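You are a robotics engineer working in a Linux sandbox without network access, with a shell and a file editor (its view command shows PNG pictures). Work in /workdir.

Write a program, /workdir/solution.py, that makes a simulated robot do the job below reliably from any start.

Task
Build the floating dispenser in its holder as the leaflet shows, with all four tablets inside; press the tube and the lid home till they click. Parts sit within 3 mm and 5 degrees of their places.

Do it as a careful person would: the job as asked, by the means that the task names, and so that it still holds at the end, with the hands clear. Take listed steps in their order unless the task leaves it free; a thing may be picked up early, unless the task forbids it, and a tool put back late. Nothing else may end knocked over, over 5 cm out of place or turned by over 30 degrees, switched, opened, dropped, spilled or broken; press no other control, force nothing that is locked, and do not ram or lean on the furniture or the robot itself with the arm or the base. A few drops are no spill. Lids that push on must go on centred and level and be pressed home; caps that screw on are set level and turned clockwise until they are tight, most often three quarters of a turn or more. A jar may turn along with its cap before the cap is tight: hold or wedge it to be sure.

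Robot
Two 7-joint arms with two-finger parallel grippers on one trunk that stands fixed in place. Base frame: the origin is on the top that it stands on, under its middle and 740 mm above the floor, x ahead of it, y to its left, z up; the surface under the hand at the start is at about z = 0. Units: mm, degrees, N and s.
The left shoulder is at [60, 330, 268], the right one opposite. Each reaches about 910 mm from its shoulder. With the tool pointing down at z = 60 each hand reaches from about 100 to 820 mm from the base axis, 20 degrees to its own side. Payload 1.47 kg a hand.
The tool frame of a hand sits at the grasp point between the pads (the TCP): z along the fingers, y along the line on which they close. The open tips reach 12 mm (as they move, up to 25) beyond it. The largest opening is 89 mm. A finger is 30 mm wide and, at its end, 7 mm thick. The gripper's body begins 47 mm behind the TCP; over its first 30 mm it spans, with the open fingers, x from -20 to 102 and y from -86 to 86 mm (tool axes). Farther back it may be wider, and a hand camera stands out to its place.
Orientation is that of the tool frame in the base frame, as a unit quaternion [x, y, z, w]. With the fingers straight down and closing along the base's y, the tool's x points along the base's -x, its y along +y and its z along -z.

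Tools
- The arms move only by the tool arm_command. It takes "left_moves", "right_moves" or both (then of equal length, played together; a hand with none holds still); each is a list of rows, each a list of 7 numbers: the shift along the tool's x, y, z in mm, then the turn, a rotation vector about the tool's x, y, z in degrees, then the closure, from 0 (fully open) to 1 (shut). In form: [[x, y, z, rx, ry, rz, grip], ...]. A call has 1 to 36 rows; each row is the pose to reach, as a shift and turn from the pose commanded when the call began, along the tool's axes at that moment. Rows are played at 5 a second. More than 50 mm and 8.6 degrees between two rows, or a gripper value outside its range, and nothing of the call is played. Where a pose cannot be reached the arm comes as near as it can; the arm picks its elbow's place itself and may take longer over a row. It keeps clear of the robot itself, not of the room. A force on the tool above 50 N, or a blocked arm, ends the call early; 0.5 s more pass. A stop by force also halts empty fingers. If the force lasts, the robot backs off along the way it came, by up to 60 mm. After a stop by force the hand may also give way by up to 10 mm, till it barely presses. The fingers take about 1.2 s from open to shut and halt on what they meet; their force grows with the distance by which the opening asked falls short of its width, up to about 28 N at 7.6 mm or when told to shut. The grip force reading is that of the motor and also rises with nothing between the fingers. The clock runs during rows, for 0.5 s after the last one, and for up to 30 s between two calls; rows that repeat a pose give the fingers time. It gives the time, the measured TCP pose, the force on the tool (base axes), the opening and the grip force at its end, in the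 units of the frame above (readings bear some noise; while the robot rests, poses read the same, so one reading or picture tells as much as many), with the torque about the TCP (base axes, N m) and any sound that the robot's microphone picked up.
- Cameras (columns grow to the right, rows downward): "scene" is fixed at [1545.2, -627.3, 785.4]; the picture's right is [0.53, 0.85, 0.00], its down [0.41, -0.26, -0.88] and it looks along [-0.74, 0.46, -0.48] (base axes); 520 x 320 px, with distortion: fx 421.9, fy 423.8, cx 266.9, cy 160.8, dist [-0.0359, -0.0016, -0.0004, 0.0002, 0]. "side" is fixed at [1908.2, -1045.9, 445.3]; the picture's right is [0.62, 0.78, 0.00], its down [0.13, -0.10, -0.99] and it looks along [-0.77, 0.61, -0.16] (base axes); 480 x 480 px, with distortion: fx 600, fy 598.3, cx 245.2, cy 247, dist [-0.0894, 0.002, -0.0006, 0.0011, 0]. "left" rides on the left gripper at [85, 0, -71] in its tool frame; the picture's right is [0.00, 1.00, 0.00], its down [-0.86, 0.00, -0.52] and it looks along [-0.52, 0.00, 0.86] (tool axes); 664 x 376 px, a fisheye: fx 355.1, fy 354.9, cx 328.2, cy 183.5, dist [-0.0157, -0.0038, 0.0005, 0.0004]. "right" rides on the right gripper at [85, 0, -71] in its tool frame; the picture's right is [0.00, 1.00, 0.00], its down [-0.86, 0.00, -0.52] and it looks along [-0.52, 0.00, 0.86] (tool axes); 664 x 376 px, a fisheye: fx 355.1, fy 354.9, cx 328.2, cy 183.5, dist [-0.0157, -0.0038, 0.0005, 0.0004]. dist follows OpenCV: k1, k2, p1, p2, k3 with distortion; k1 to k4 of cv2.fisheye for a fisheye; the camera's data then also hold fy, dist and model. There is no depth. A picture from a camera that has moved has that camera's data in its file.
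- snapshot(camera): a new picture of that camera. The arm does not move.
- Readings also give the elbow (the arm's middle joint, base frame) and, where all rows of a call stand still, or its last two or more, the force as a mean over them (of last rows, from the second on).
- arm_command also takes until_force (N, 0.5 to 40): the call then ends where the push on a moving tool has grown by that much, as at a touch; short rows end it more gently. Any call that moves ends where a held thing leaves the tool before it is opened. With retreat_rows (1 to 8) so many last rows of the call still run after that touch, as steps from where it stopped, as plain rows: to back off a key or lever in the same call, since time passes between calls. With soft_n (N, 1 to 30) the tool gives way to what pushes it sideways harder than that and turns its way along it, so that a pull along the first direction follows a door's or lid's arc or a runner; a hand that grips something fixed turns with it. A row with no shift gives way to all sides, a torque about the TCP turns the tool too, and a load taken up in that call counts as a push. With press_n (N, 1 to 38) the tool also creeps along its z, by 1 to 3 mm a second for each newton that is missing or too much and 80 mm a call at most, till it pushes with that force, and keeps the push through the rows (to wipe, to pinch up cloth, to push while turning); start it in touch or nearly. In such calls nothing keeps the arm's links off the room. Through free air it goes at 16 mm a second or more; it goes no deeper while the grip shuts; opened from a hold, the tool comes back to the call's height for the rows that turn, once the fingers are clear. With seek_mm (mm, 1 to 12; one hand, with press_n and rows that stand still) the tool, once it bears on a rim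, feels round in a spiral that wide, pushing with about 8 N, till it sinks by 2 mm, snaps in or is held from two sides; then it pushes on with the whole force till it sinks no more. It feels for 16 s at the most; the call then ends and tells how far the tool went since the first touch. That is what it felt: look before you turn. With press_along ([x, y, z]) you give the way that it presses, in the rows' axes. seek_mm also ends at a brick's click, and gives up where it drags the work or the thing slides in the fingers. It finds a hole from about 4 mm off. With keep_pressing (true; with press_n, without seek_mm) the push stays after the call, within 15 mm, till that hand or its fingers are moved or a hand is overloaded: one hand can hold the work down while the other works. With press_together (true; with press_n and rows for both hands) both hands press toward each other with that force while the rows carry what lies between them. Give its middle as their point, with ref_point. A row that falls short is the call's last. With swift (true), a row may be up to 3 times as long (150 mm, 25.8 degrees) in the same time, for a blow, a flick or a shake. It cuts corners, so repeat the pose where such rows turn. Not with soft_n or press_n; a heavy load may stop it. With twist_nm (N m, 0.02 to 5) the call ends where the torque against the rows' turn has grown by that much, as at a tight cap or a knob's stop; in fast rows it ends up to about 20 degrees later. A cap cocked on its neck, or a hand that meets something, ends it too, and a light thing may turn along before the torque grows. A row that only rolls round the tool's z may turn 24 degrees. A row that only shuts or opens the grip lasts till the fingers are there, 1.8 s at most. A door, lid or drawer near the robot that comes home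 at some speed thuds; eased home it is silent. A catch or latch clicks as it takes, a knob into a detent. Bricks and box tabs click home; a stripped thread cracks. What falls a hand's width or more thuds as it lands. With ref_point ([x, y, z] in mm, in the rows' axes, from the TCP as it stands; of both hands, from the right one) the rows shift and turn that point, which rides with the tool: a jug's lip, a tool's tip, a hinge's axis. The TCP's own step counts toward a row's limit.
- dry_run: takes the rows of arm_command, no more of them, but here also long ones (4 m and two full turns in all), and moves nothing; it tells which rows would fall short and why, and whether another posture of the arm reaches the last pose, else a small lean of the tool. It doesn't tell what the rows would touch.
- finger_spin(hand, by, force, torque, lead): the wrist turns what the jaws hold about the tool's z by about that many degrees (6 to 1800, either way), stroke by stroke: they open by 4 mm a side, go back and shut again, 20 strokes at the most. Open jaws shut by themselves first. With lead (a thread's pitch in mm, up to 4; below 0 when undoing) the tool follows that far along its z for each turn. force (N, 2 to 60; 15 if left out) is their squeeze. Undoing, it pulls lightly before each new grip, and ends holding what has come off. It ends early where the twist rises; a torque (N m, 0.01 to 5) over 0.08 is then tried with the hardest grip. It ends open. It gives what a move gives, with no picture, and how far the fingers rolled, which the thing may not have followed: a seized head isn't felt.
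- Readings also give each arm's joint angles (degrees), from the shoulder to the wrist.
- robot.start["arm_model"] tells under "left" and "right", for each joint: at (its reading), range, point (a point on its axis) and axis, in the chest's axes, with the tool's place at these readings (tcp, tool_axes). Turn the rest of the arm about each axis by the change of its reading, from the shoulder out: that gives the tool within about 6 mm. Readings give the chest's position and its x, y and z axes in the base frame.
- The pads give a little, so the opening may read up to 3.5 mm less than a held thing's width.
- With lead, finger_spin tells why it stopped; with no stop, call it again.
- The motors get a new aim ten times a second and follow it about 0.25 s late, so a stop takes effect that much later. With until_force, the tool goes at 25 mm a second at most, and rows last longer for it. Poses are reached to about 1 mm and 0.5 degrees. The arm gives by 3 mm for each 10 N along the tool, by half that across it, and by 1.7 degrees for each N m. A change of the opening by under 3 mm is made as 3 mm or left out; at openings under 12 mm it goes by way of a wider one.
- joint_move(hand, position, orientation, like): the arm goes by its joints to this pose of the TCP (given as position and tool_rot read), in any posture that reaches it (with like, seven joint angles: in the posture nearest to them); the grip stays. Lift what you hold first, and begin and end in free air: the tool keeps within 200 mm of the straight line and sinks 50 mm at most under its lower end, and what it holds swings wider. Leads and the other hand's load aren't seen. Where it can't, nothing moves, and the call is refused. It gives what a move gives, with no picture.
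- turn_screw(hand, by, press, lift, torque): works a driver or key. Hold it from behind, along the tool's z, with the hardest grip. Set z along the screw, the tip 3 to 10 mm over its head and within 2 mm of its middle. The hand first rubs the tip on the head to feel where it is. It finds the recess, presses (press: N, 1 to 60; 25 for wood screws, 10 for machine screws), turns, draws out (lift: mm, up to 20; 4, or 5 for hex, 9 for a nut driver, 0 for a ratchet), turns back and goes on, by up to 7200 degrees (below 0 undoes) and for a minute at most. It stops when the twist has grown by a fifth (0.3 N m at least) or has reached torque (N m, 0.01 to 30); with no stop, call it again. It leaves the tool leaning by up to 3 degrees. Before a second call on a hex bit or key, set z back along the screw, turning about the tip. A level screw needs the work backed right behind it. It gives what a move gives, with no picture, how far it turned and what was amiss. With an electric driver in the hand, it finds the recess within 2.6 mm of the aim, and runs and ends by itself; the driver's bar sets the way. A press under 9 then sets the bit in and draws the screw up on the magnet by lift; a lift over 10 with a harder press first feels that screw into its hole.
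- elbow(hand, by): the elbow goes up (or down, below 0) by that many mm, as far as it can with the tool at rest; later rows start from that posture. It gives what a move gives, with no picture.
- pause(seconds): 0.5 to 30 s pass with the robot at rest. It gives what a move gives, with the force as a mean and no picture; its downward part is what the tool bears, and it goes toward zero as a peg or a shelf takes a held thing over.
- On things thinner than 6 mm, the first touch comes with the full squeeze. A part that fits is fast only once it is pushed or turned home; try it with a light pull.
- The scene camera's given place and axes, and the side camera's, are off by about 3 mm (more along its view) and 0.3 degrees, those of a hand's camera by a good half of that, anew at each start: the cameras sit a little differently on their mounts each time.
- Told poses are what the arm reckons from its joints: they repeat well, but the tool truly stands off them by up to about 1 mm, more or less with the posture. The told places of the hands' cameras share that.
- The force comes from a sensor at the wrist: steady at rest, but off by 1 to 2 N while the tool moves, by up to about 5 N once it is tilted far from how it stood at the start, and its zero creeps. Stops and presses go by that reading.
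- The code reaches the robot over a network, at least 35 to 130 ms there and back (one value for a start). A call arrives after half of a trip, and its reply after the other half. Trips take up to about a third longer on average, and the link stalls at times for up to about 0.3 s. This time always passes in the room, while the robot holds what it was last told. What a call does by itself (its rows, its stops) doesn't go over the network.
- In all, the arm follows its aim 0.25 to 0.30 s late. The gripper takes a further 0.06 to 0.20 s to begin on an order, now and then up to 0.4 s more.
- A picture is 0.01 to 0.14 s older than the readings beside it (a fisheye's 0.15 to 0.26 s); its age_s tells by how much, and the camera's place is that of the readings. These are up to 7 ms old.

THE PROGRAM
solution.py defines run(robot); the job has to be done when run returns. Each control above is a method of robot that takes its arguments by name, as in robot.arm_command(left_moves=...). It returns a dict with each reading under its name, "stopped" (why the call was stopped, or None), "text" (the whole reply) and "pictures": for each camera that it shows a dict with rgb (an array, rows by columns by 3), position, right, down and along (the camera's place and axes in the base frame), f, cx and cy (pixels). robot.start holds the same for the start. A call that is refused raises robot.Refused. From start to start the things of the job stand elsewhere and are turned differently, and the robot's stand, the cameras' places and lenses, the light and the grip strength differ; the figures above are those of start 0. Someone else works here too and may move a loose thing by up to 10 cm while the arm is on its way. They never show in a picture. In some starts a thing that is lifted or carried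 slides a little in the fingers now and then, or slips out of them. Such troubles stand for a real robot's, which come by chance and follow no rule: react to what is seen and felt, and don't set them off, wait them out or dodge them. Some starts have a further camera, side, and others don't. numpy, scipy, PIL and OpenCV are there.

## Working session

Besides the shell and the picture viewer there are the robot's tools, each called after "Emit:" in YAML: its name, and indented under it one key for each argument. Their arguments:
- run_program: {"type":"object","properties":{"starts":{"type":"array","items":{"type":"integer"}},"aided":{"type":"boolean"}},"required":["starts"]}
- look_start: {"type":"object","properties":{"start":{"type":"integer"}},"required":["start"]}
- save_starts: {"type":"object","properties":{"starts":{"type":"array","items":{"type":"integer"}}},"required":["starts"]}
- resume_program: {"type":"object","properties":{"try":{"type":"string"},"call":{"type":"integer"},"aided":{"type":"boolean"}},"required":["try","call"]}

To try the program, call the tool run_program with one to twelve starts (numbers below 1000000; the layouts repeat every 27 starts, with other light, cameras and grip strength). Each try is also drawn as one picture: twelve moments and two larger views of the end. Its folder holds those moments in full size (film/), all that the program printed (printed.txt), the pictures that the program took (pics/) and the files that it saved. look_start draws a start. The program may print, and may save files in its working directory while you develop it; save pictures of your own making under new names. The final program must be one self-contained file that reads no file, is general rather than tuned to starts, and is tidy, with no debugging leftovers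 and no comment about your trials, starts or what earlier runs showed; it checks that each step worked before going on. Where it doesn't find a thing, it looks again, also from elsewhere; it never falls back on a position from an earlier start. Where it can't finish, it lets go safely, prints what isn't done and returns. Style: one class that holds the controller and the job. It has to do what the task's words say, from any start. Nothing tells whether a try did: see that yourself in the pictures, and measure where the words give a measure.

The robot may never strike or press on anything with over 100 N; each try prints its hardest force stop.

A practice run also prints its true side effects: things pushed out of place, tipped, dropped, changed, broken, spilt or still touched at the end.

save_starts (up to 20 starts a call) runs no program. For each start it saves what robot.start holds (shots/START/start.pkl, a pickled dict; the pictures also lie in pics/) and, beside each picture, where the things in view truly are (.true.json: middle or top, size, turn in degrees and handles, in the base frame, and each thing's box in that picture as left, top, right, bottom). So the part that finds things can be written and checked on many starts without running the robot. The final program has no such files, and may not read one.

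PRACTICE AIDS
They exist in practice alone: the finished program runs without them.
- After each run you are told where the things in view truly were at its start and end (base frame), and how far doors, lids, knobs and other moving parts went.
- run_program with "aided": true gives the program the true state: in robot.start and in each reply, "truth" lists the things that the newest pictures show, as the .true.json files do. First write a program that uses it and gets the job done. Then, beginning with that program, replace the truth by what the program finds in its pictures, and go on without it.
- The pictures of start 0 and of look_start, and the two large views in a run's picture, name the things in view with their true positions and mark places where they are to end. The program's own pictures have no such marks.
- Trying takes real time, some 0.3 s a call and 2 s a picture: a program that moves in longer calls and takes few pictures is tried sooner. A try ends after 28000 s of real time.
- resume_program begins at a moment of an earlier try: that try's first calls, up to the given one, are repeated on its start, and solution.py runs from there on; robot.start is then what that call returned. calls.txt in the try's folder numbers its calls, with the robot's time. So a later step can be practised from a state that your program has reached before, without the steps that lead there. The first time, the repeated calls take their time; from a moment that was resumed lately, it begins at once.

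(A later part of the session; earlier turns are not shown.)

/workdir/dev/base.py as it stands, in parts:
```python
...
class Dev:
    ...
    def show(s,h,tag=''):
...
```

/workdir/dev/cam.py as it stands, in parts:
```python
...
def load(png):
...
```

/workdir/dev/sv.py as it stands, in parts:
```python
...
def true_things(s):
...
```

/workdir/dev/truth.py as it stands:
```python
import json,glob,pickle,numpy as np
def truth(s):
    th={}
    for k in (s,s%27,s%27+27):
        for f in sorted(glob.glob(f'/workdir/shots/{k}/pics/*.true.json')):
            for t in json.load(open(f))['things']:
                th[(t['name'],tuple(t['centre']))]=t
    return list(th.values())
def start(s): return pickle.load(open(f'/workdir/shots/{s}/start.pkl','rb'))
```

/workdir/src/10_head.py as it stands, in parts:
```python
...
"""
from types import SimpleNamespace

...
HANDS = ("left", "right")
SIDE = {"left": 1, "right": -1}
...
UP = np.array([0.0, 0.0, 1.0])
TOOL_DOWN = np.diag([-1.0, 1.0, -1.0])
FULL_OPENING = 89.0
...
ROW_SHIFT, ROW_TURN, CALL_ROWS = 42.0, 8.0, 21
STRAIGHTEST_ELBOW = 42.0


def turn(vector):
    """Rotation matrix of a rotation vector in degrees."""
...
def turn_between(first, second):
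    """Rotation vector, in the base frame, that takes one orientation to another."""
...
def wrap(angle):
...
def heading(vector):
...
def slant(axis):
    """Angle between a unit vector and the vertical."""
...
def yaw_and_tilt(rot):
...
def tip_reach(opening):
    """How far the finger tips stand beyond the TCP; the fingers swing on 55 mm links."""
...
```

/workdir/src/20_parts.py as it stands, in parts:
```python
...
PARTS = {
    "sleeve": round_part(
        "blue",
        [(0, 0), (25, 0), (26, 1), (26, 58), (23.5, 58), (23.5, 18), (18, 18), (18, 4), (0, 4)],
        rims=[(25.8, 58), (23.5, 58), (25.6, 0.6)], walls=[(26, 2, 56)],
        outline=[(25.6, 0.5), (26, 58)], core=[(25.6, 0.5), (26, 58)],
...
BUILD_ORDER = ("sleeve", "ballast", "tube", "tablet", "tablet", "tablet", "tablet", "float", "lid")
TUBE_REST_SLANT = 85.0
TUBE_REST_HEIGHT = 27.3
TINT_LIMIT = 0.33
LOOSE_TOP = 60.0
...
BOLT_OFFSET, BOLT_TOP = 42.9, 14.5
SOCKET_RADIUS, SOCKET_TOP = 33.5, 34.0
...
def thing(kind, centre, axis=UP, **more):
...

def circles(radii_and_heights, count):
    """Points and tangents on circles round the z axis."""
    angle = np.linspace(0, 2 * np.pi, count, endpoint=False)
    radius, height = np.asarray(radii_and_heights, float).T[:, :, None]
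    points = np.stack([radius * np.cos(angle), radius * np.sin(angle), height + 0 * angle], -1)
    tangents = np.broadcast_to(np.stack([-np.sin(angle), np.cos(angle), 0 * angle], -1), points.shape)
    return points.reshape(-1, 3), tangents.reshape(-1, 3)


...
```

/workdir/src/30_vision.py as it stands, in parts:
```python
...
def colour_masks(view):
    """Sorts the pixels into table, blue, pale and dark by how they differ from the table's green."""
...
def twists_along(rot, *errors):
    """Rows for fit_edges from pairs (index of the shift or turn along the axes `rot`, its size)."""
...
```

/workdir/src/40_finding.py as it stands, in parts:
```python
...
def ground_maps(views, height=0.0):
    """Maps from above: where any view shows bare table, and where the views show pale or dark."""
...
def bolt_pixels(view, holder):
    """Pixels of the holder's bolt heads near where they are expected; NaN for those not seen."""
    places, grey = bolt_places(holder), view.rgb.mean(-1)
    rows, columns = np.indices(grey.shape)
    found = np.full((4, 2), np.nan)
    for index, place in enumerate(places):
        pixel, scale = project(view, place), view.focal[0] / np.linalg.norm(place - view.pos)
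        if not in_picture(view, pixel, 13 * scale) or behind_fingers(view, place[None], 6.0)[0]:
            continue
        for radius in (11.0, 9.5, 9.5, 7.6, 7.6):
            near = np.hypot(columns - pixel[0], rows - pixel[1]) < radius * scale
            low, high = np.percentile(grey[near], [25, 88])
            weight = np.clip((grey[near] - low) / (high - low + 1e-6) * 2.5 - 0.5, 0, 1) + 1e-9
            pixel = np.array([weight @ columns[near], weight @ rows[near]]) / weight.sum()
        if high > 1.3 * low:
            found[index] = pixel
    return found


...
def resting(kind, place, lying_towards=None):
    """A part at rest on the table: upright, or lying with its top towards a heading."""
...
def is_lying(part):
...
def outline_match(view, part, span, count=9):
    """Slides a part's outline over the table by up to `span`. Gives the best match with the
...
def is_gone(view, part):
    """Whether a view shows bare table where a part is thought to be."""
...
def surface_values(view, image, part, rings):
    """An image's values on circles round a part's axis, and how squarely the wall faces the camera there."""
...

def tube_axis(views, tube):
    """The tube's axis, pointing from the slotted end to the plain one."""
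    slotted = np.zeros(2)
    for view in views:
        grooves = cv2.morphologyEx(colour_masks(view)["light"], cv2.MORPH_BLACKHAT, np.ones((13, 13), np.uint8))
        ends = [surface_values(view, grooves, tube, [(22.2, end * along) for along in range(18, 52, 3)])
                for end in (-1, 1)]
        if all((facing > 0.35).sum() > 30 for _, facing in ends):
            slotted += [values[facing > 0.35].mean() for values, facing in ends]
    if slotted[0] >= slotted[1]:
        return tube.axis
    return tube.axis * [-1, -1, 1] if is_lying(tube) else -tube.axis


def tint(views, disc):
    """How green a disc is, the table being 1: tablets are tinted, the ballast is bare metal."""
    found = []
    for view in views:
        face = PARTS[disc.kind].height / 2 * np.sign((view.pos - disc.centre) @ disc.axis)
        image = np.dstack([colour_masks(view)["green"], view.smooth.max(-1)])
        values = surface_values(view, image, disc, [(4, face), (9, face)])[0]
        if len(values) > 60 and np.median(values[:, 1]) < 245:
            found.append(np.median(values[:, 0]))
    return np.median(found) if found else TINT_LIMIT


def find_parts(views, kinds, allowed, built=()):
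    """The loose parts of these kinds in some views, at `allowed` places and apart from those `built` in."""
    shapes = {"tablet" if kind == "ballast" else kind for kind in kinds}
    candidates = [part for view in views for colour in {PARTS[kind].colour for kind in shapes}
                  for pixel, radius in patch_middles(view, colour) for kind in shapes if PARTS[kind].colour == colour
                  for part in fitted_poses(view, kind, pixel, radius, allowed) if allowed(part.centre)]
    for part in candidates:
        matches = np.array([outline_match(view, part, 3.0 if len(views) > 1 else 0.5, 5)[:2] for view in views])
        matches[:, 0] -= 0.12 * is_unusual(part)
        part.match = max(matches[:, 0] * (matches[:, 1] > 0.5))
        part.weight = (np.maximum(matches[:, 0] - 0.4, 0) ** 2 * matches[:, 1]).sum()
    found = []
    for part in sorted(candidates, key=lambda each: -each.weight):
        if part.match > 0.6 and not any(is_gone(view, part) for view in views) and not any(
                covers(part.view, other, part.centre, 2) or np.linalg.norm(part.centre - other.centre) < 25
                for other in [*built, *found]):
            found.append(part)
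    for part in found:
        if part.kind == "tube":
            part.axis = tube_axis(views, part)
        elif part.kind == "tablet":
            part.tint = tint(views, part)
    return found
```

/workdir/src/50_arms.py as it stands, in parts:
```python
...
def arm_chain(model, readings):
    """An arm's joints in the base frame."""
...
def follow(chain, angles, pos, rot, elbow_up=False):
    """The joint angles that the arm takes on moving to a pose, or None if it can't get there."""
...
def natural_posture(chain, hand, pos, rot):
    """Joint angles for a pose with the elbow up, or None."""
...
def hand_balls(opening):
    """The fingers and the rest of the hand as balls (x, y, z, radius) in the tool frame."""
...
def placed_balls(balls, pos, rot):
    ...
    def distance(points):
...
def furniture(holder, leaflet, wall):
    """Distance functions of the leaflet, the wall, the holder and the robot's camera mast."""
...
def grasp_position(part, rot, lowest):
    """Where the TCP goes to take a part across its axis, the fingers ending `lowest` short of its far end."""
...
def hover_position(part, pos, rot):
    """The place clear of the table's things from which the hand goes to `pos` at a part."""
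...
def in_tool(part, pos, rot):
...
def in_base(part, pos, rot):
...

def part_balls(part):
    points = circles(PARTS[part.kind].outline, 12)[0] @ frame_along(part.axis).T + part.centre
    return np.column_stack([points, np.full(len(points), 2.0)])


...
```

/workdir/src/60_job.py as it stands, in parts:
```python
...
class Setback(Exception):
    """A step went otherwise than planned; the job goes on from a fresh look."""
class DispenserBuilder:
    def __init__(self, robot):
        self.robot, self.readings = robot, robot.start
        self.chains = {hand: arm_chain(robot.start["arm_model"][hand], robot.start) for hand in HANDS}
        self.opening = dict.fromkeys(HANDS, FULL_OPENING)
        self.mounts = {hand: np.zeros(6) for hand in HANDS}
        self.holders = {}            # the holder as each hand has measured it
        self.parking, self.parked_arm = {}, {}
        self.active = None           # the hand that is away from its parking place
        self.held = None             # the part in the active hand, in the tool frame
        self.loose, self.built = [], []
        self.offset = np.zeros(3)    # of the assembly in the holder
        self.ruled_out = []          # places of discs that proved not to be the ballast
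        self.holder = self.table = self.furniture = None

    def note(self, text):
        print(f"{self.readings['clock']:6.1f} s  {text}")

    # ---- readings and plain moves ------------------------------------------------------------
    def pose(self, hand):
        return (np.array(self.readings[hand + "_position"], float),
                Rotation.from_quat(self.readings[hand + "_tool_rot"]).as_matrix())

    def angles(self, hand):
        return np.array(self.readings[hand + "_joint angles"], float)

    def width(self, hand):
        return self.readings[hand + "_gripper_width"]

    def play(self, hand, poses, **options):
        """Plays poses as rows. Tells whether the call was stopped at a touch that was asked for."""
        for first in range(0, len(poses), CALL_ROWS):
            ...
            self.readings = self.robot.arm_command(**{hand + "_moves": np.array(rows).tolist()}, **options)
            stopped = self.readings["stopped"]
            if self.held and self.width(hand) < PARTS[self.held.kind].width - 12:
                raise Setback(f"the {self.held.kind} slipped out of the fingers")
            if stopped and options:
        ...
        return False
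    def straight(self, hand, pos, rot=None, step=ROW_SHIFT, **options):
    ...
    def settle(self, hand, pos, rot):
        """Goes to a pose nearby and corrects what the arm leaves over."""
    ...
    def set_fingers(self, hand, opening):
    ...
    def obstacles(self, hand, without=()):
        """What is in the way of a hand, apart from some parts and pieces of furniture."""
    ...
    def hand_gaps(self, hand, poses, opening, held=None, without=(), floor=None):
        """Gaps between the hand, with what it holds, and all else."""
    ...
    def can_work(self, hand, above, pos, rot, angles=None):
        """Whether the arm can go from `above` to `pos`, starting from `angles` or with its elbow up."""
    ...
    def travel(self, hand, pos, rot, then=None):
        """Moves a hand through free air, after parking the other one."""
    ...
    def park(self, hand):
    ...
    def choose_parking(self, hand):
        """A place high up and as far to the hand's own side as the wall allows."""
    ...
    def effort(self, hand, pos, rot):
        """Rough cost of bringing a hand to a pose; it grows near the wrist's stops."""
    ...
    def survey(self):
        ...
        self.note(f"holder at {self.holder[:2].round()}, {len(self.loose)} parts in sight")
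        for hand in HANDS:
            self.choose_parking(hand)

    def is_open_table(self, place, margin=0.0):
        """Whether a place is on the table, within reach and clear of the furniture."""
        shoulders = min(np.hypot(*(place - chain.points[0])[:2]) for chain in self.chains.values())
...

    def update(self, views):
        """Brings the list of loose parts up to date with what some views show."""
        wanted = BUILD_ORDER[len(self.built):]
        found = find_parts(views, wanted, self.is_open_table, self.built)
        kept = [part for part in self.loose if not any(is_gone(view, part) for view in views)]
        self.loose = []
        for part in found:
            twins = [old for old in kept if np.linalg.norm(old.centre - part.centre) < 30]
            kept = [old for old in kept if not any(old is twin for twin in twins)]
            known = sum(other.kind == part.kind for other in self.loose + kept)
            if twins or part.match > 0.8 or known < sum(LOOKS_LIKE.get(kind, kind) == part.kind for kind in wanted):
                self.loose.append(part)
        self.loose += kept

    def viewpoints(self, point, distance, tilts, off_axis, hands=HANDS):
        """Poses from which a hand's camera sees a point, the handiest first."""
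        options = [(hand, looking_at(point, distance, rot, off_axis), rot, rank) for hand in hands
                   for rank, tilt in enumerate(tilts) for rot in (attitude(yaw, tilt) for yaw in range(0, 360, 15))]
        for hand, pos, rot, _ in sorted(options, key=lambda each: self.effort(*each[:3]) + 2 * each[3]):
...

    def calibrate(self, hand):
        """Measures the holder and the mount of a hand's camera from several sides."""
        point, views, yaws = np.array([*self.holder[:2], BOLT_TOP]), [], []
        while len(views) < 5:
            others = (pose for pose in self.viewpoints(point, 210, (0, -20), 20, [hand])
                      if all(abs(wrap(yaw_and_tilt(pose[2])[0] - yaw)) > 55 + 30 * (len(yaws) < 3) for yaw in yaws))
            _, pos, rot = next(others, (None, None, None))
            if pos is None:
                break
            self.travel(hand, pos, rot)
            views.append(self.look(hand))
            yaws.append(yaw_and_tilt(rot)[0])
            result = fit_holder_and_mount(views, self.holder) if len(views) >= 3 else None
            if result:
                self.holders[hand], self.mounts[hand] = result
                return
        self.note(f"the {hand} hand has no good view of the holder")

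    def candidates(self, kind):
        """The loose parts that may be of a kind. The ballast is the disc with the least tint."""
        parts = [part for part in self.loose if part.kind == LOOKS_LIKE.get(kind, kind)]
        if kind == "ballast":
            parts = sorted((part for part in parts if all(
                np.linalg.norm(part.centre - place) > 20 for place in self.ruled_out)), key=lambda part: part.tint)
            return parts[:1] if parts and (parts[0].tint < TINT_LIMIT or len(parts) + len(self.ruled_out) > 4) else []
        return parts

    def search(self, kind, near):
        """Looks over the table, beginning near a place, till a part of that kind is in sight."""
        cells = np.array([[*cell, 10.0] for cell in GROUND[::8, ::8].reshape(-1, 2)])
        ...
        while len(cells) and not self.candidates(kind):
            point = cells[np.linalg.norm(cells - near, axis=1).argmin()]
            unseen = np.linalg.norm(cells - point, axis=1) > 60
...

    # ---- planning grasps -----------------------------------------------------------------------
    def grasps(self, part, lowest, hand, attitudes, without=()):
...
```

```bash
cd /workdir; python - <<'E'
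import re
p='src/10_head.py'; s=open(p).read()
s=s.replace("from types import SimpleNamespace","from itertools import islice\nfrom types import SimpleNamespace")
s=s.replace("STRAIGHTEST_ELBOW = 42.0\n","""STRAIGHTEST_ELBOW = 42.0
SURVEY_POSES = (((400, 170, 410), 0), ((250, 190, 375), -31), ((400, 170, 410), 20), ((330, 120, 470), -10))
""")
open(p,'w').write(s)

p='src/20_parts.py'; s=open(p).read()
s=s.replace('TUBE_REST_SLANT = 85.0\n','''LOOKS_LIKE = {"ballast": "tablet"}
DROPPED_IN = ("ballast", "tablet")
PRESS_FORCES = {"tube": (16, 22, 28, 34), "lid": (12, 16, 20)}
WIDEST_BALLAST = 34.4
FINGER_ROOM = 24.0
TUBE_REST_SLANT = 85.0
''')
open(p,'w').write(s)

p='src/40_finding.py'; s=open(p).read()
a=s.index('def tube_axis'); b=s.index('def tint')
s=s[:a]+'''def slot_evidence(views, tube):
    """A vector along the tube, away from the end that shows slots; it is longer the plainer that is."""
    lead = 0.0
    for view in views:
        grooves = cv2.morphologyEx(colour_masks(view)["light"], cv2.MORPH_BLACKHAT, np.ones((13, 13), np.uint8))
        ends = [surface_values(view, grooves, tube, [(22.2, end * along) for along in range(18, 52, 3)])
                for end in (-1, 1)]
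        if all((facing > 0.35).sum() > 30 for _, facing in ends):
            foot, top = (values[facing > 0.35].mean() for values, facing in ends)
            lead += foot - top
    return lead * tube.axis


def other_way_round(part):
    return part.axis * [-1, -1, 1] if is_lying(part) else -part.axis


'''+s[b:]
s=s.replace('''def tint(views, disc):
    """How green a disc is, the table being 1: tablets are tinted, the ballast is bare metal."""''','''def tints(views, disc):
    """How green a disc looks in each view, the table being 1: tablets are tinted, the ballast is bare metal."""''')
s=s.replace("    return np.median(found) if found else TINT_LIMIT\n","    return found\n")
a=s.index('    for part in found:\n        if part.kind == "tube"')
s=s[:a]+'''    for part in found:
        part.slots = slot_evidence(views, part) if part.kind == "tube" else np.zeros(3)
        part.tints = tints(views, part) if part.kind == "tablet" else []
    return found


'''
open(p,'w').write(s)

p='src/50_arms.py'; s=open(p).read()
s=s.replace('''def part_balls(part):''','''def righting_tilt(held, goal=0.0):
    """The least tilt of the tool at which the axis of the part that it holds slants by `goal`."""
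    axis = TOOL_DOWN @ held.axis
    lean = np.degrees(np.arctan2(axis[0], axis[2]))
    return min(wrap(lean - goal), wrap(lean + goal), key=abs)


def part_balls(part):''')
open(p,'w').write(s.rstrip('\n')+'\n\n\n')
E
tail -c 200 src/30_vision.py | od -c | tail -3; cat dev/t1.py | head -40; cat dev/t3.py
```

```text
0000260       %       3   ]  \n                   r   e   t   u   r   n
0000300       r   o   w   s  \n  \n  \n
0000310
exec(open('dev/lib.py').read())
M={h:np.load(f'dev/mount1_{h}.npy')[5:] for h in('left','right')}
fs=[f for f in sorted(glob.glob('runs/011_start1/pics/*.png')) if '/000' not in f and 'scene' not in f]
ims=[]
def V(i,w): return loadv(fs[i],w,M[fs[i].split('_')[-1][:-4]])
for i,k,w in ((1,'sleeve',52),(2,'sleeve',52),(3,'sleeve',52),(8,'ballast',34),(9,'ballast',34),(10,'ballast',34),(23,'tube',44),(24,'tube',44),(25,'tube',44),(31,'tablet',36),(32,'tablet',36),(33,'tablet',36),(41,'tablet',36),(42,'tablet',36),(43,'tablet',36),(51,'float',56),(52,'float',56),(53,'float',56),(57,'lid',53),(58,'lid',53),(59,'lid',53)):
    v=V(i,w); S=PARTS[k]; R=v.tool_rot
    z=tip_reach(w)+S.grip-S.height/2
    t=time.time()
    p=fit_edges([v],thing(k,v.tool_pos+R[:,2]*z,-R[:,2]),twists_along(R,(0,3),(2,3),(4,5),(1,.7),(3,.5)),3)
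    print(fs[i][-13:],k,(p.centre-v.tool_pos)@R-[0,0,z],np.degrees(p.axis@R)[:2],round(p.support,2),round(time.time()-t,2))
    if i in(2,9,24,32,52,58): ims.append(draw(v,[p],half={'float':190,'tube':150,'sleeve':130}.get(k,90)))
tile(ims,3,size=(600,600))
exec(open('/workdir/dev/sv.py').read())
R=pickle.load(open('/workdir/dev/rooms.pkl','rb'))
def allowed_fn(V,H,L):
    hull=cv2.convexHull(GROUND[ground_maps(V)['table']>0].astype(np.float32))
    def f(c):
        d=c[:2]-L[:2]; a=d@level(L[2])[:2]; b=d@level(L[2]+90)[:2]
        return cv2.pointPolygonTest(hull,(float(c[0]),float(c[1])),True)>30 and not(abs(b)<210 and 0<a<193) and np.linalg.norm(c[:2])>70 and min(np.hypot(c[0]-60,abs(c[1])-330),999)>70 and np.hypot(c[0]-60,abs(c[1])-330)<950
    return f
for s in [int(a) for a in sys.argv[1:]] or range(1,28):
    V=survey(s)[:4]; T=[t for t in true_things(s) if t.kind!='leaflet']; H,L,_=R[s]; al=allowed_fn(V,H,L); t=time.time()
    P=find_parts(V,set(BUILD_ORDER),al); t=time.time()-t
    msg=[]; errs=[]; used=set(); m=[]
    for p in P:
        k=min(range(len(T)),key=lambda k:np.linalg.norm((T[k].centre-p.centre)[:2])); q=T[k]; e=np.linalg.norm((q.centre-p.centre)[:2])
        if e>15 or p.kind!=q.kind or is_unusual(p) or (p.kind=='tube' and abs(wrap(heading(p.axis)-q.yaw-180))>8): msg.append(f'FALSE {p.kind} {p.centre.round()} s{slant(p.axis):.0f} m{p.match:.2f} near {q.kind} {e:.0f}'); continue
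        used|={j for j in range(len(T)) if np.linalg.norm(T[j].centre-q.centre)<4}; errs.append(e); m.append(p.match)
    msg+=[f'MISS {T[k].kind} {T[k].centre}' for k in range(len(T)) if k not in used]
    print(s,f'{t:.1f}s e{max(errs):.1f} m{min(m):.2f}',*msg)
```

```bash
cd /workdir; python - <<'E'
p='src/60_job.py'; s=open(p).read()
s=s.replace('''        self.holders = {}            # the holder as each hand has measured it
''','''        self.calibrated = set()
        self.sockets = {}            # the dispenser's axis, as each hand has seen it since the last step
''')
s=s.replace('''        self.offset = np.zeros(3)    # of the assembly in the holder
''','''        self.clicked = False
        self.focus = np.zeros(3)     # where a missing part is looked for first
''')
s=s.replace('''            stopped = self.readings["stopped"]
''','''            stopped = self.readings["stopped"]
            self.clicked |= "snap" in self.readings["text"].partition("heard:")[2]
''')
s=s.replace('''        for hand in HANDS:
            self.choose_parking(hand)
''','''        for hand in HANDS:
            self.choose_parking(hand)
        for hand in HANDS:
            self.park(hand)
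''')
a=s.index('    def update(self, views):'); b=s.index('    def viewpoints')
s=s[:a]+'''    def update(self, views):
        """Brings the list of loose parts up to date with what some views show."""
        wanted = [LOOKS_LIKE.get(kind, kind) for kind in BUILD_ORDER[len(self.built):]]
        kept = [part for part in self.loose if not any(is_gone(view, part) for view in views)]
        self.loose = []
        for part in find_parts(views, wanted, self.is_open_table, self.built):
            twins = [old for old in kept if np.linalg.norm(old.centre - part.centre) < 30]
            kept = [old for old in kept if not any(old is twin for twin in twins)]
            for twin in twins:
                part.slots, part.tints = part.slots + twin.slots, part.tints + twin.tints
            if part.slots @ part.axis < 0:
                part.axis = other_way_round(part)
            known = sum(other.kind == part.kind for other in self.loose + kept)
            if twins or part.match > 0.8 or known < wanted.count(part.kind) + (part.kind == "tablet"):
                self.loose.append(part)
        self.loose += kept

'''+s[b:]
a=s.index('    def calibrate'); b=s.index('    def search')
s=s[:a]+'''    def calibrate(self, hand):
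        """Measures the holder and the mount of a hand's camera from several sides."""
        point, views, yaws = np.array([*self.holder[:2], BOLT_TOP]), [], []
        while len(views) < 5:
            others = (pose for pose in self.viewpoints(point, 210, (0, -20), 20, [hand])
                      if all(abs(wrap(yaw_and_tilt(pose[2])[0] - yaw)) > 55 + 30 * (len(yaws) < 3) for yaw in yaws))
            _, pos, rot = next(others, (None, None, None))
            if pos is None:
                break
            self.travel(hand, pos, rot)
            views.append(self.look(hand))
            yaws.append(yaw_and_tilt(rot)[0])
            result = fit_holder_and_mount(views, self.holder) if len(views) >= 3 else None
            if result:
                self.sockets[hand], self.mounts[hand] = result[0][:2], result[1]
                self.calibrated.add(hand)
                return
        self.note(f"the {hand} hand has no good view of the holder")

    def candidates(self, kind):
        """The loose parts that may be of a kind. The ballast is the disc with the least tint."""
        parts = [part for part in self.loose if part.kind == LOOKS_LIKE.get(kind, kind)]
        if kind != "ballast" or not parts:
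            return parts
        tint, palest = min(((np.median(part.tints or TINT_LIMIT), part) for part in parts), key=lambda each: each[0])
        return [palest] if tint < TINT_LIMIT or len(parts) > BUILD_ORDER.count("tablet") else []

'''+s[b:]
s=s.replace('''        self.ruled_out = []          # places of discs that proved not to be the ballast
''','')
s=s.replace('''    def search(self, kind, near):
        """Looks over the table, beginning near a place, till a part of that kind is in sight."""''','''    def search(self, kind):
        """Looks over the table, outwards from the focus, till a part of that kind is in sight."""''').replace("np.linalg.norm(cells - near, axis=1)","np.linalg.norm(cells - self.focus, axis=1)")
a=s.index('    # ---- planning grasps')
s=s[:a]+'''    def locate(self, hand, part):
        """Measures a loose part from close by; None if it is no longer there."""
        view = self.look(hand)
        self.update([view])
        near = [each for each in self.loose if each.kind == part.kind and np.linalg.norm(each.centre - part.centre) < 30]
        for each in near:
            errors = [(0, 4.0), (1, 4.0)] + [(5, 4.0)] * is_lying(each)
            fit = fit_edges([view], each, twists_along(np.eye(3), *errors), len(errors))
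            match = outline_match(view, fit, 1.0, 3)[0]
            self.debug("locate", each.kind, each.centre, fit.centre, each.axis, fit.support, match, each.view is view, each.tints, each.slots)
            if fit.support > 0.3 and match > 0.4:
                each.centre, each.axis = fit.centre, fit.axis
                return each
        self.loose = [each for each in self.loose if not any(each is other for other in near)]
        return None

    def measure_held(self, hand):
        """Measures how the part sits in the fingers."""
        view, (pos, rot) = self.look(hand), self.pose(hand)
        twists = twists_along(rot, (0, 3.0), (2, 3.0), (4, 5.0), (1, 0.7), (3, 0.5))
        fit = fit_edges([view], in_base(self.held, pos, rot), twists, 3)
        self.debug("held", fit.kind, in_tool(fit, pos, rot).centre, in_tool(fit, pos, rot).centre - self.held.centre, righting_tilt(in_tool(fit, pos, rot)), fit.support, self.width(hand))
        if fit.support < 0.3:
            raise Setback(f"the {fit.kind} does not sit in the fingers as it should")
        self.held = in_tool(fit, pos, rot)

    def inspect(self, hand):
        """Looks at the top of the assembly and measures where its axis stands."""
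        top = max(self.built, key=top_of)
        shape = PARTS[top.kind]
        rims = SimpleNamespace(**{**vars(shape), "rims": shape.rims[shape.rims[:, 1] > shape.height / 2 - 1], "walls": []})
        point = np.array([*top.centre[:2], top_of(top)])
        self.opening[hand] = FULL_OPENING
        for _, pos, rot in islice(self.viewpoints(point, 170, (-15, 0), 17, [hand]), 0, 12, 4):
            self.travel(hand, pos, rot)
            view = self.look(hand)
            fit = fit_edges([view], top, twists_along(np.eye(3), (0, 2.5), (1, 2.5)), 2, rims)
            self.debug("inspect", hand, top.kind, fit.centre, fit.support)
            if fit.support > 0.5:
                self.sockets[hand] = fit.centre[:2]
                for part in self.built:
                    part.centre[:2] = fit.centre[:2]
                return view
        raise Setback(f"the {top.kind} is not seen in its place")

    # ---- planning ------------------------------------------------------------------------------
    def grasps(self, part, lowest, hands, attitudes, without=(), penalty=lambda rot: 0.0):
        """The ways (cost, hand, orientation) to take a part or to leave it there, the best first."""
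        options, opening = [], min(PARTS[part.kind].width + FINGER_ROOM, FULL_OPENING)
        for hand in hands:
            for rot in attitudes:
                pos = grasp_position(part, rot, lowest)
                above = hover_position(part, pos, rot)
                if not 150 < np.linalg.norm((pos - 230 * rot[:, 2] - self.chains[hand].points[0])[:2]) < 760:
                    continue
                line = [(place, rot) for place in np.linspace(above, pos, 5)]
                gap = self.hand_gaps(hand, line, opening, without=[part, *without]).min()
                if gap > 3:
                    cost = self.effort(hand, above, rot) + max(0.0, 16 - gap) / 3 + penalty(rot)
                    options.append((cost, hand, rot, above, pos))
        for cost, hand, rot, above, pos in sorted(options, key=lambda each: each[0]):
            if self.can_work(hand, above, pos, rot):
                yield cost, hand, rot

    def direct_grasp(self, part, without=()):
        """The best way to take an upright part from straight above, or None."""
        attitudes = [attitude(yaw) for yaw in range(0, 360, 10) if slant(part.axis) < 20]
        hands = [hand for hand in HANDS if hand in self.calibrated]
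        return next(self.grasps(part, PARTS[part.kind].grip, hands, attitudes, without), None)

    def shifting_grasps(self, part, goal, without=()):
        """The ways to take a part so that it can be left with its axis slanting by `goal`."""
        yaws = (heading(part.axis), heading(-part.axis)) if is_lying(part) else range(0, 360, 20)
        tilts = {}
        for rot in (attitude(yaw, tilt) for yaw in yaws for tilt in range(-70, 75, 10 if is_lying(part) else 14)):
            tilts[rot.tobytes()] = (rot, yaw_and_tilt(rot)[1], righting_tilt(in_tool(part, part.centre, rot), goal))
        return self.grasps(
            part, PARTS[part.kind].lowest, HANDS, [rot for rot, _, last in tilts.values() if abs(last) < 88], without,
            lambda rot: sum((tilt / 35) ** 2 for tilt in tilts[rot.tobytes()][1:]))

    def free_spots(self, place, radius, without):
        """Places with room for a part and the fingers round it, the nearest and roomiest first."""
        cells = np.array([[*cell, 10.0] for cell in GROUND[::5, ::5].reshape(-1, 2)])
        gap = np.min([distance(cells) for distance in self.obstacles(HANDS[0], without)], axis=0) - radius
        reach = np.array([np.linalg.norm((cells - chain.points[0])[:, :2], axis=1) for chain in self.chains.values()])
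        cost = (np.linalg.norm(cells - place, axis=1) + 4 * np.maximum(70 - gap, 0)
                + 3 * np.maximum(abs(reach - 450) - 130, 0).min(0))
        spots = []
        for index in np.argsort(cost):
            if gap[index] > 30 and self.is_open_table(cells[index], radius + 40) and all(
                    np.linalg.norm(cells[index] - spot) > 70 for spot in spots):
                spots.append(cells[index])
                yield cells[index]

    def resting_place(self, hand, held, goal, near, without=()):
        """Where a hand can leave what it holds, its axis slanting by `goal`, for the work to go on
        from there: (the part's middle, the tool's yaw), or None."""
        shape, tilt = PARTS[held.kind], righting_tilt(held, goal)
        radius = max(shape.radius, shape.height / 2) if 45 < goal < 135 else shape.radius
        opening = min(shape.width + FINGER_ROOM, FULL_OPENING)
        for spot in islice(self.free_spots(near, radius, without), 14):
            options = []
            for yaw in range(0, 360, 20):
                rot = attitude(yaw, tilt)
                axis = rot @ held.axis
                part = thing(held.kind, resting(held.kind, spot, heading(axis) if 45 < goal < 135 else None).centre, axis)
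                pos = part.centre - rot @ held.centre
                ends = (pos + UP * (LOOSE_TOP + 15), hover_position(part, pos, rot))
                line = [(place, rot) for end in ends for place in np.linspace(end, pos, 4)]
                gap = self.hand_gaps(hand, line, opening, without=without).min()
                if gap > 4:
                    options.append((self.effort(hand, ends[0], rot) + max(0.0, 25 - gap) / 4, yaw, part, ends, pos, rot))
            for _, yaw, part, ends, pos, rot in sorted(options, key=lambda each: each[0]):
                if all(self.can_work(hand, end, pos, rot) for end in ends):
                    if goal > 135 or (next(self.shifting_grasps(part, 0.0, without), None) if goal
                                      else self.direct_grasp(part, without)):
                        return part.centre, yaw
                    if not goal:
                        break
        return None

    def rearrangement(self, part):
        """How a part that can't be built in as it rests gets nearer to that:
        (hand, orientation to take it with, slant to leave it at), or None."""
        lying = TUBE_REST_SLANT if part.kind == "tube" else 90.0
        for goal in (0.0, lying) if is_lying(part) else (0.0,) if slant(part.axis) < 45 else (lying, 180.0):
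            for _, hand, rot in islice(self.shifting_grasps(part, goal), 8):
                held = in_tool(part, grasp_position(part, rot, PARTS[part.kind].lowest), rot)
                if self.resting_place(hand, held, goal, part.centre, [part]):
                    return hand, rot, goal
        return None

    def seat(self, hand, kind):
        """A part as it is to sit in the dispenser, by a hand's own measure of its axis."""
        shape = PARTS[kind]
        below = sum(part.kind == kind for part in self.built) * shape.height
        return thing(kind, [*self.sockets[hand], shape.seat + below + shape.height / 2])

    def mouth(self):
        return max([SOCKET_TOP, *map(top_of, self.built)])

    def holding_pose(self, centre, yaw, goal=0.0):
        """The tool's pose that brings the held part to a place, its axis slanting by `goal`."""
        rot = attitude(yaw, righting_tilt(self.held, goal))
        return centre - rot @ self.held.centre, rot

    def insertion_yaw(self, hand):
        """The best yaw of the tool for building the held part in."""
        shape, seat, options = PARTS[self.held.kind], self.seat(hand, self.held.kind), []
        for yaw in range(0, 360, 15):
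            pos, rot = self.holding_pose(seat.centre, yaw)
            above = pos + UP * (self.mouth() + 30 - foot_of(seat))
            pos[2] = max(pos[2], self.mouth() + tip_reach(shape.width) - 15) if seat.kind in DROPPED_IN else pos[2]
            gap = self.hand_gaps(hand, [(above, rot), (pos, rot)], shape.width + 16, None, ["plate", "socket", *self.built]).min()
            if gap > 8:
                options.append((self.effort(hand, above, rot) + max(0.0, 30 - gap) / 10, yaw, above, pos, rot))
        for _, yaw, above, pos, rot in sorted(options, key=lambda each: each[0]):
            if self.can_work(hand, above, pos, rot):
                return yaw
        raise Setback("the holder is out of this hand's reach")

    # ---- handling ------------------------------------------------------------------------------
    def take(self, hand, part, rot, lowest, kind):
        """Looks at a part from above it, takes it and lifts it."""
        shape, self.focus = PARTS[kind], part.centre.copy()
        self.opening[hand] = min(shape.width + FINGER_ROOM, FULL_OPENING)
        pos = grasp_position(part, rot, lowest)
        self.travel(hand, hover_position(part, pos, rot), rot, pos)
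        seen = self.locate(hand, part)
        if seen is None or np.linalg.norm(seen.centre - part.centre) > 14 or seen.axis @ part.axis < 0.97 \\
                or not any(seen is each for each in self.candidates(kind)):
            raise Setback(f"the {kind} is not where or as it was seen")
        if is_lying(seen):
            rot = turn([0, 0, wrap(heading(seen.axis) - heading(part.axis))]) @ rot
        target = thing(kind, [*seen.centre[:2], shape.radius if is_lying(seen) else shape.height / 2], seen.axis) \\
            if kind == "ballast" else seen
        pos = grasp_position(target, rot, lowest)
        above = hover_position(seen, pos, rot)
        self.straight(hand, above, rot)
        if self.feel(hand, pos, 6.0) and np.linalg.norm(self.pose(hand)[0] - pos) > 2.5:
            self.straight(hand, above)
            raise Setback(f"the fingers met something on the way to the {kind}")
        self.set_fingers(hand, 0.0)
        width = self.width(hand)
        self.debug("grip", kind, width, self.readings[hand + "_grasp_force"], self.pose(hand)[0] - pos)
        if abs(width - shape.width + 0.7) > 3.2 or (kind == "ballast" and width > WIDEST_BALLAST):
            seen.tints = [1.0] * 99 if kind == "ballast" and abs(width - PARTS["tablet"].width) < 1.6 else seen.tints
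            self.set_fingers(hand, shape.width + FINGER_ROOM)
            self.straight(hand, above)
            raise Setback(f"the fingers closed to {width:.1f} mm, which is no {kind}")
        self.loose = [each for each in self.loose if each is not seen]
        self.held = in_tool(target, *self.pose(hand))
        self.straight(hand, pos + UP * (LOOSE_TOP + 15), step=25)
        self.measure_held(hand)

    def release(self, hand, room):
        width, self.held = PARTS[self.held.kind].width, None
        self.set_fingers(hand, width + room)

    def put_down(self, hand, goal):
        """Leaves the held part on a free spot, its axis slanting by `goal`."""
        place = self.resting_place(hand, self.held, goal, in_base(self.held, *self.pose(hand)).centre)
        if place is None:
            raise Setback(f"there is no room to put the {self.held.kind} down")
        pos, rot = self.holding_pose(*place, goal)
        self.travel(hand, pos + UP * (LOOSE_TOP + 15), rot, pos)
        self.measure_held(hand)
        pos, rot = self.holding_pose(*place, goal)
        self.straight(hand, pos + UP * (LOOSE_TOP + 5), rot)
        if not self.feel(hand, pos - 10 * UP, 4.0) or self.pose(hand)[0][2] > pos[2] + 7:
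            raise Setback(f"the {self.held.kind} did not come down on the table")
        part = in_base(self.held, *self.pose(hand))
        self.release(hand, FINGER_ROOM)
        self.focus = part.centre
        self.loose.append(thing(LOOKS_LIKE.get(part.kind, part.kind), place[0], part.axis, view=None, slots=part.axis,
                                tints=[float(part.kind == "tablet")] * 3))
        self.straight(hand, hover_position(part, *self.pose(hand)), step=20)

    def fetch(self, kind):
        """Takes a part of a kind upright into a hand, after standing it up or shifting it if need be."""
        for _ in range(5):
            self.search(kind)
            parts = self.candidates(kind)
            options = [(*grasp, part) for part in parts for grasp in [self.direct_grasp(part)] if grasp]
            if options:
                _, hand, rot, part = min(options, key=lambda each: each[0] + 5 * (each[3].match < 0.68))
                if hand in self.sockets:
                    self.take(hand, part, rot, PARTS[kind].grip, kind)
                    return hand
                self.inspect(hand)
                continue
            part = self.study(min(parts, key=lambda each: np.linalg.norm(each.centre[:2] - self.holder[:2])))
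            if part is None or self.direct_grasp(part):
                continue
            plan = self.rearrangement(part)
            if plan is None:
                self.loose = [each for each in self.loose if each is not part]
                raise Setback(f"the {kind} can't be taken where it is")
            hand, rot, goal = plan
            self.take(hand, part, rot, PARTS[kind].lowest, kind)
            self.put_down(hand, goal)
        raise Setback(f"the {kind} did not come to hand")

    def study(self, part):
        """Takes a good look at a part; gives it as now known, or None if it is not there."""
        self.focus = part.centre.copy()
        for hand, pos, rot in self.viewpoints(part.centre, 250, (0, 15, 30, -20), 22):
            if part.kind != "tube" or not is_lying(part) or abs(rot[:, 1] @ part.axis) > 0.6:
                self.opening[hand] = FULL_OPENING
                self.travel(hand, pos, rot)
                return self.locate(hand, part)
        return part

    def insert(self, hand):
        """Lowers the held part onto its seat, or as far as the fingers go with a part that is dropped in."""
        kind, yaw = self.held.kind, self.insertion_yaw(hand)
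        shape, seat = PARTS[kind], self.seat(hand, kind)
        over = seat.centre + UP * (self.mouth() - foot_of(seat))
        self.travel(hand, *self.holding_pose(over + 30 * UP, yaw), self.holding_pose(over, yaw)[0])
        for attempt in range(4):
            self.measure_held(hand)
            if abs(righting_tilt(self.held)) > 12:
                raise Setback(f"the {kind} has tipped in the fingers")
            pos, rot = self.holding_pose(over + 8 * UP, yaw)
            self.straight(hand, pos, rot, step=15)
            self.settle(hand, pos, rot)
            pos = self.holding_pose(seat.centre, yaw)[0]
            if kind in DROPPED_IN:
                pos[2] = self.mouth() + tip_reach(shape.width)
            self.feel(hand, pos - 6 * UP, 3.0 if kind in DROPPED_IN else 5.0)
            short = self.pose(hand)[0][2] - pos[2]
            self.debug("down", kind, self.pose(hand)[0] - pos, self.readings[hand + "_wrist_force"], self.readings["stopped"] is not None)
            if short < 4.0:
                return
            self.straight(hand, self.holding_pose(over + 20 * UP, yaw)[0], step=15)
        raise Setback(f"the {kind} does not go in")

    def press(self, hand, forces):
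        """Presses straight down, harder each time, till a click is heard."""
        for force in forces:
            if not self.clicked:
                self.play(hand, [self.pose(hand)] * 5, press_n=force)
                self.debug("press", force, self.pose(hand)[0], self.readings[hand + "_wrist_force"], self.clicked)

    def build_in(self, hand):
        """Puts the held part into the dispenser and presses it home if it is one that clicks."""
        kind, self.clicked = self.held.kind, False
        seat = self.seat(hand, kind)
        self.insert(hand)
        self.press(hand, PRESS_FORCES.get(kind, ()))
        if kind in DROPPED_IN:
            self.straight(hand, self.pose(hand)[0] + 1.2 * UP)
        self.release(hand, 8.0 if kind in DROPPED_IN else 16.0)
        self.built.append(seat)
        self.sockets = {}
        self.straight(hand, [*self.pose(hand)[0][:2], self.mouth() + 55], step=20)
        self.inspect(hand)

    def recover(self):
        """Gets the active hand empty and into free air after a setback."""
        hand = self.active
        if hand is None:
            return
        if self.held and self.width(hand) < PARTS[self.held.kind].width - 6:
            self.focus, self.held = self.pose(hand)[0] * [1, 1, 0], None
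        if self.held is None:
            self.opening[hand] = max(self.width(hand), 30.0)
        pos, rot = self.pose(hand)
        floor = self.mouth() if np.linalg.norm(pos[:2] - self.holder[:2]) < 150 else LOOSE_TOP
        balls = np.vstack([hand_balls(self.width(hand))[0]] + ([part_balls(self.held)] if self.held else []))
        self.straight(hand, pos + UP * max(0.0, floor + 20 - placed_balls(balls, pos, rot)[:, 2].min()), step=20)
        if self.held:
            self.put_down(hand, 0.0)

    # ---- the whole job -------------------------------------------------------------------------
    def run(self):
        try:
            self.survey()
            for hand in HANDS:
                self.calibrate(hand)
            setbacks = 0
            while len(self.built) < len(BUILD_ORDER):
                count = len(self.built)
                try:
                    if setbacks:
                        self.recover()
                    self.build_in(self.fetch(BUILD_ORDER[count]))
                    self.note(f"the {BUILD_ORDER[count]} is in")
                    setbacks = 0
                except (Setback, self.robot.Refused) as setback:
                    self.note(f"setback: {setback}")
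                    setbacks += 1
                    if setbacks > 8:
                        raise
            self.park(self.active)
            print("Done: the dispenser is built.")
        except (Setback, self.robot.Refused) as setback:
            print(f"Stopped: {setback}. Not done: {', '.join(BUILD_ORDER[len(self.built):])}.")

    def debug(self, *values):
        np.set_printoptions(precision=2, suppress=True, linewidth=200)
        print(f"{self.readings['clock']:6.1f}  .", *(round(each, 2) if isinstance(each, float) else np.round(each, 2) if isinstance(each, list) else each for each in values), file=LOG, flush=True)


LOG = open("log.txt", "w")


def run(robot):
    DispenserBuilder(robot).run()
'''
s=s.replace('''        print(f"{self.readings['clock']:6.1f} s  {text}")
''','''        print(f"{self.readings['clock']:6.1f} s  {text}", file=LOG, flush=True)
        if text.startswith("setback"): print(f"{self.readings['clock']:6.1f} s  {text[:100]}")
''')
s=s.replace('''view=None, slots=part.axis,''','''view=None, match=1.0, slots=part.axis,''')
open(p,'w').write(s)
p='src/20_parts.py'; s=open(p).read()
s=s.replace('''def circles(radii''','''def top_of(part):
    return part.centre[2] + PARTS[part.kind].height / 2


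def foot_of(part):
    return part.centre[2] - PARTS[part.kind].height / 2


def circles(radii''')
open(p,'w').write(s)
E
cat > dev/mock.py <<'E'
# offline planner check: kinematics + true places, no vision
import os; os.chdir('/tmp')
exec(open('/workdir/dev/sv.py').read())
ROOMS=pickle.load(open('/workdir/dev/rooms.pkl','rb'))
class Robot:
    class Refused(Exception): pass
    def __init__(s,n):
        s.start=start(n%27); s.st=dict(s.start); s.ch={h:arm_chain(s.start['arm_model'][h],s.start) for h in HANDS}; s.rows=0; s.calls=0; s.jm=0
    def reply(s,h,pos,rot,q):
        s.st=dict(s.st); s.st.update({h+'_position':pos.tolist(),h+'_tool_rot':Rotation.from_matrix(rot).as_quat().tolist(),h+'_joint angles':q.tolist(),'stopped':None,'text':''}); s.calls+=1; return s.st
    def arm_command(s,**k):
        h='left' if 'left_moves' in k else 'right'; p=np.array(s.st[h+'_position']); R=Rotation.from_quat(s.st[h+'_tool_rot']).as_matrix(); q=np.array(s.st[h+'_joint angles'],float); last=np.zeros(7)
        for r in np.array(k[h+'_moves']):
            assert np.linalg.norm(r[:3]-last[:3])<=50 and np.linalg.norm(turn_between(turn(last[3:6]),turn(r[3:6])))<=8.6,(r,last)
            last=r; P,Q=p+R@r[:3],R@turn(r[3:6]); q2=follow(s.ch[h],q,P,Q)
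            if q2 is None: print('   UNREACH',h,P,q)
            else: q=q2
            s.st['clock']+=.2
        s.st['clock']+=.6; s.st[h+'_gripper_width']=89*(1-r[6]) if r[6]<1 else s.w
        st=s.reply(h,P,Q,q)
        if 'press_n' in k: st['text']='heard: snap'
        return st
    def joint_move(s,hand,position,orientation,like):
        s.jm+=1; s.st['clock']+=2
        return s.reply(hand,np.array(position),Rotation.from_quat(orientation).as_matrix(),np.array(like))
class Mock(DispenserBuilder):
    def survey(s):
        H,L,W=ROOMS[s.n]; s.holder=H; s.furniture=furniture(H,L,W)
        f=f'/tmp/table{s.n}.npy'
        if not os.path.exists(f): np.save(f,cv2.convexHull(GROUND[ground_maps(survey(s.n)[:4])['table']>0].astype(np.float32)))
        s.table=np.load(f)
        for h in HANDS:
            p,R=np.array([250,190*SIDE[h],375.]),attitude(0,-31); s.joint_move(h,p,R,natural_posture(s.chains[h],h,p,R))
        for t in true_things(s.n):
            if t.kind in PARTS and all(np.linalg.norm(t.centre-o.centre)>15 for o in s.loose):
                p=resting(LOOKS_LIKE.get(t.kind,t.kind),t.centre,t.yaw+180 if t.kind=='tube' else None); p.tints=[float(t.kind=='tablet')]; p.match=1; s.loose.append(p)
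        for h in HANDS: s.choose_parking(h)
        for h in HANDS: s.park(h)
    def look(s,h): return None
    def locate(s,h,part): return part
    def measure_held(s,h): pass
    def search(s,k): assert s.candidates(k),k
    def take(s,h,part,rot,lowest,kind):
        s.robot.w=PARTS[kind].width-.5; y,t=yaw_and_tilt(rot); s.tr.append(f'{kind[:3]}{h[0].upper()}'+(f'{t:+.0f}' if abs(t)>1 else '')); super().take(h,part,rot,lowest,kind)
    def feel(s,h,pos,force,rot=None):
        if force==6: return super().feel(h,pos,force)
        super().feel(h,pos+UP*(10 if force==4 else 6),force); return True
def fit_holder_and_mount(v,h): return h,np.zeros(6)
def fit_edges(v,p,*a): return thing(p.kind,p.centre,p.axis,support=1)
for n in [int(a) for a in sys.argv[1:]] or range(1,28):
    r=Robot(n); m=Mock(r); m.n=n; m.tr=[]; t=time.time(); m.run(); print(n,f'{time.time()-t:.0f}s clock {r.st["clock"]:.0f} calls {r.calls} jm {r.jm}',*m.tr,flush=True)
E
python dev/mock.py 1 27 2>&1 | tail -30
```

```text
Done: the dispenser is built.
1 5s clock 314 calls 162 jm 17 sleR balR tubR-40 tubR tabR tabR tabR tabR+28 tabL floL lidL
 185.4 s  setback: no clear way for the arm
   UNREACH right [673.    22.   144.86] [31.44 59.74 -3.89 42.77  3.43 77.57 18.7 ]
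   UNREACH right [673.    22.   164.16] [31.44 59.74 -3.89 42.77  3.43 77.57 18.7 ]
   UNREACH right [673.    22.   183.46] [31.44 59.74 -3.89 42.77  3.43 77.57 18.7 ]
   UNREACH right [673.    22.   202.76] [31.44 59.74 -3.89 42.77  3.43 77.57 18.7 ]
   UNREACH right [673.    22.   202.76] [31.44 59.74 -3.89 42.77  3.43 77.57 18.7 ]
Done: the dispenser is built.
27 7s clock 316 calls 164 jm 12 sleR balR tubR-30 tubR tabR tabR tabR tabR tabR-14 tabR floR lidR
```

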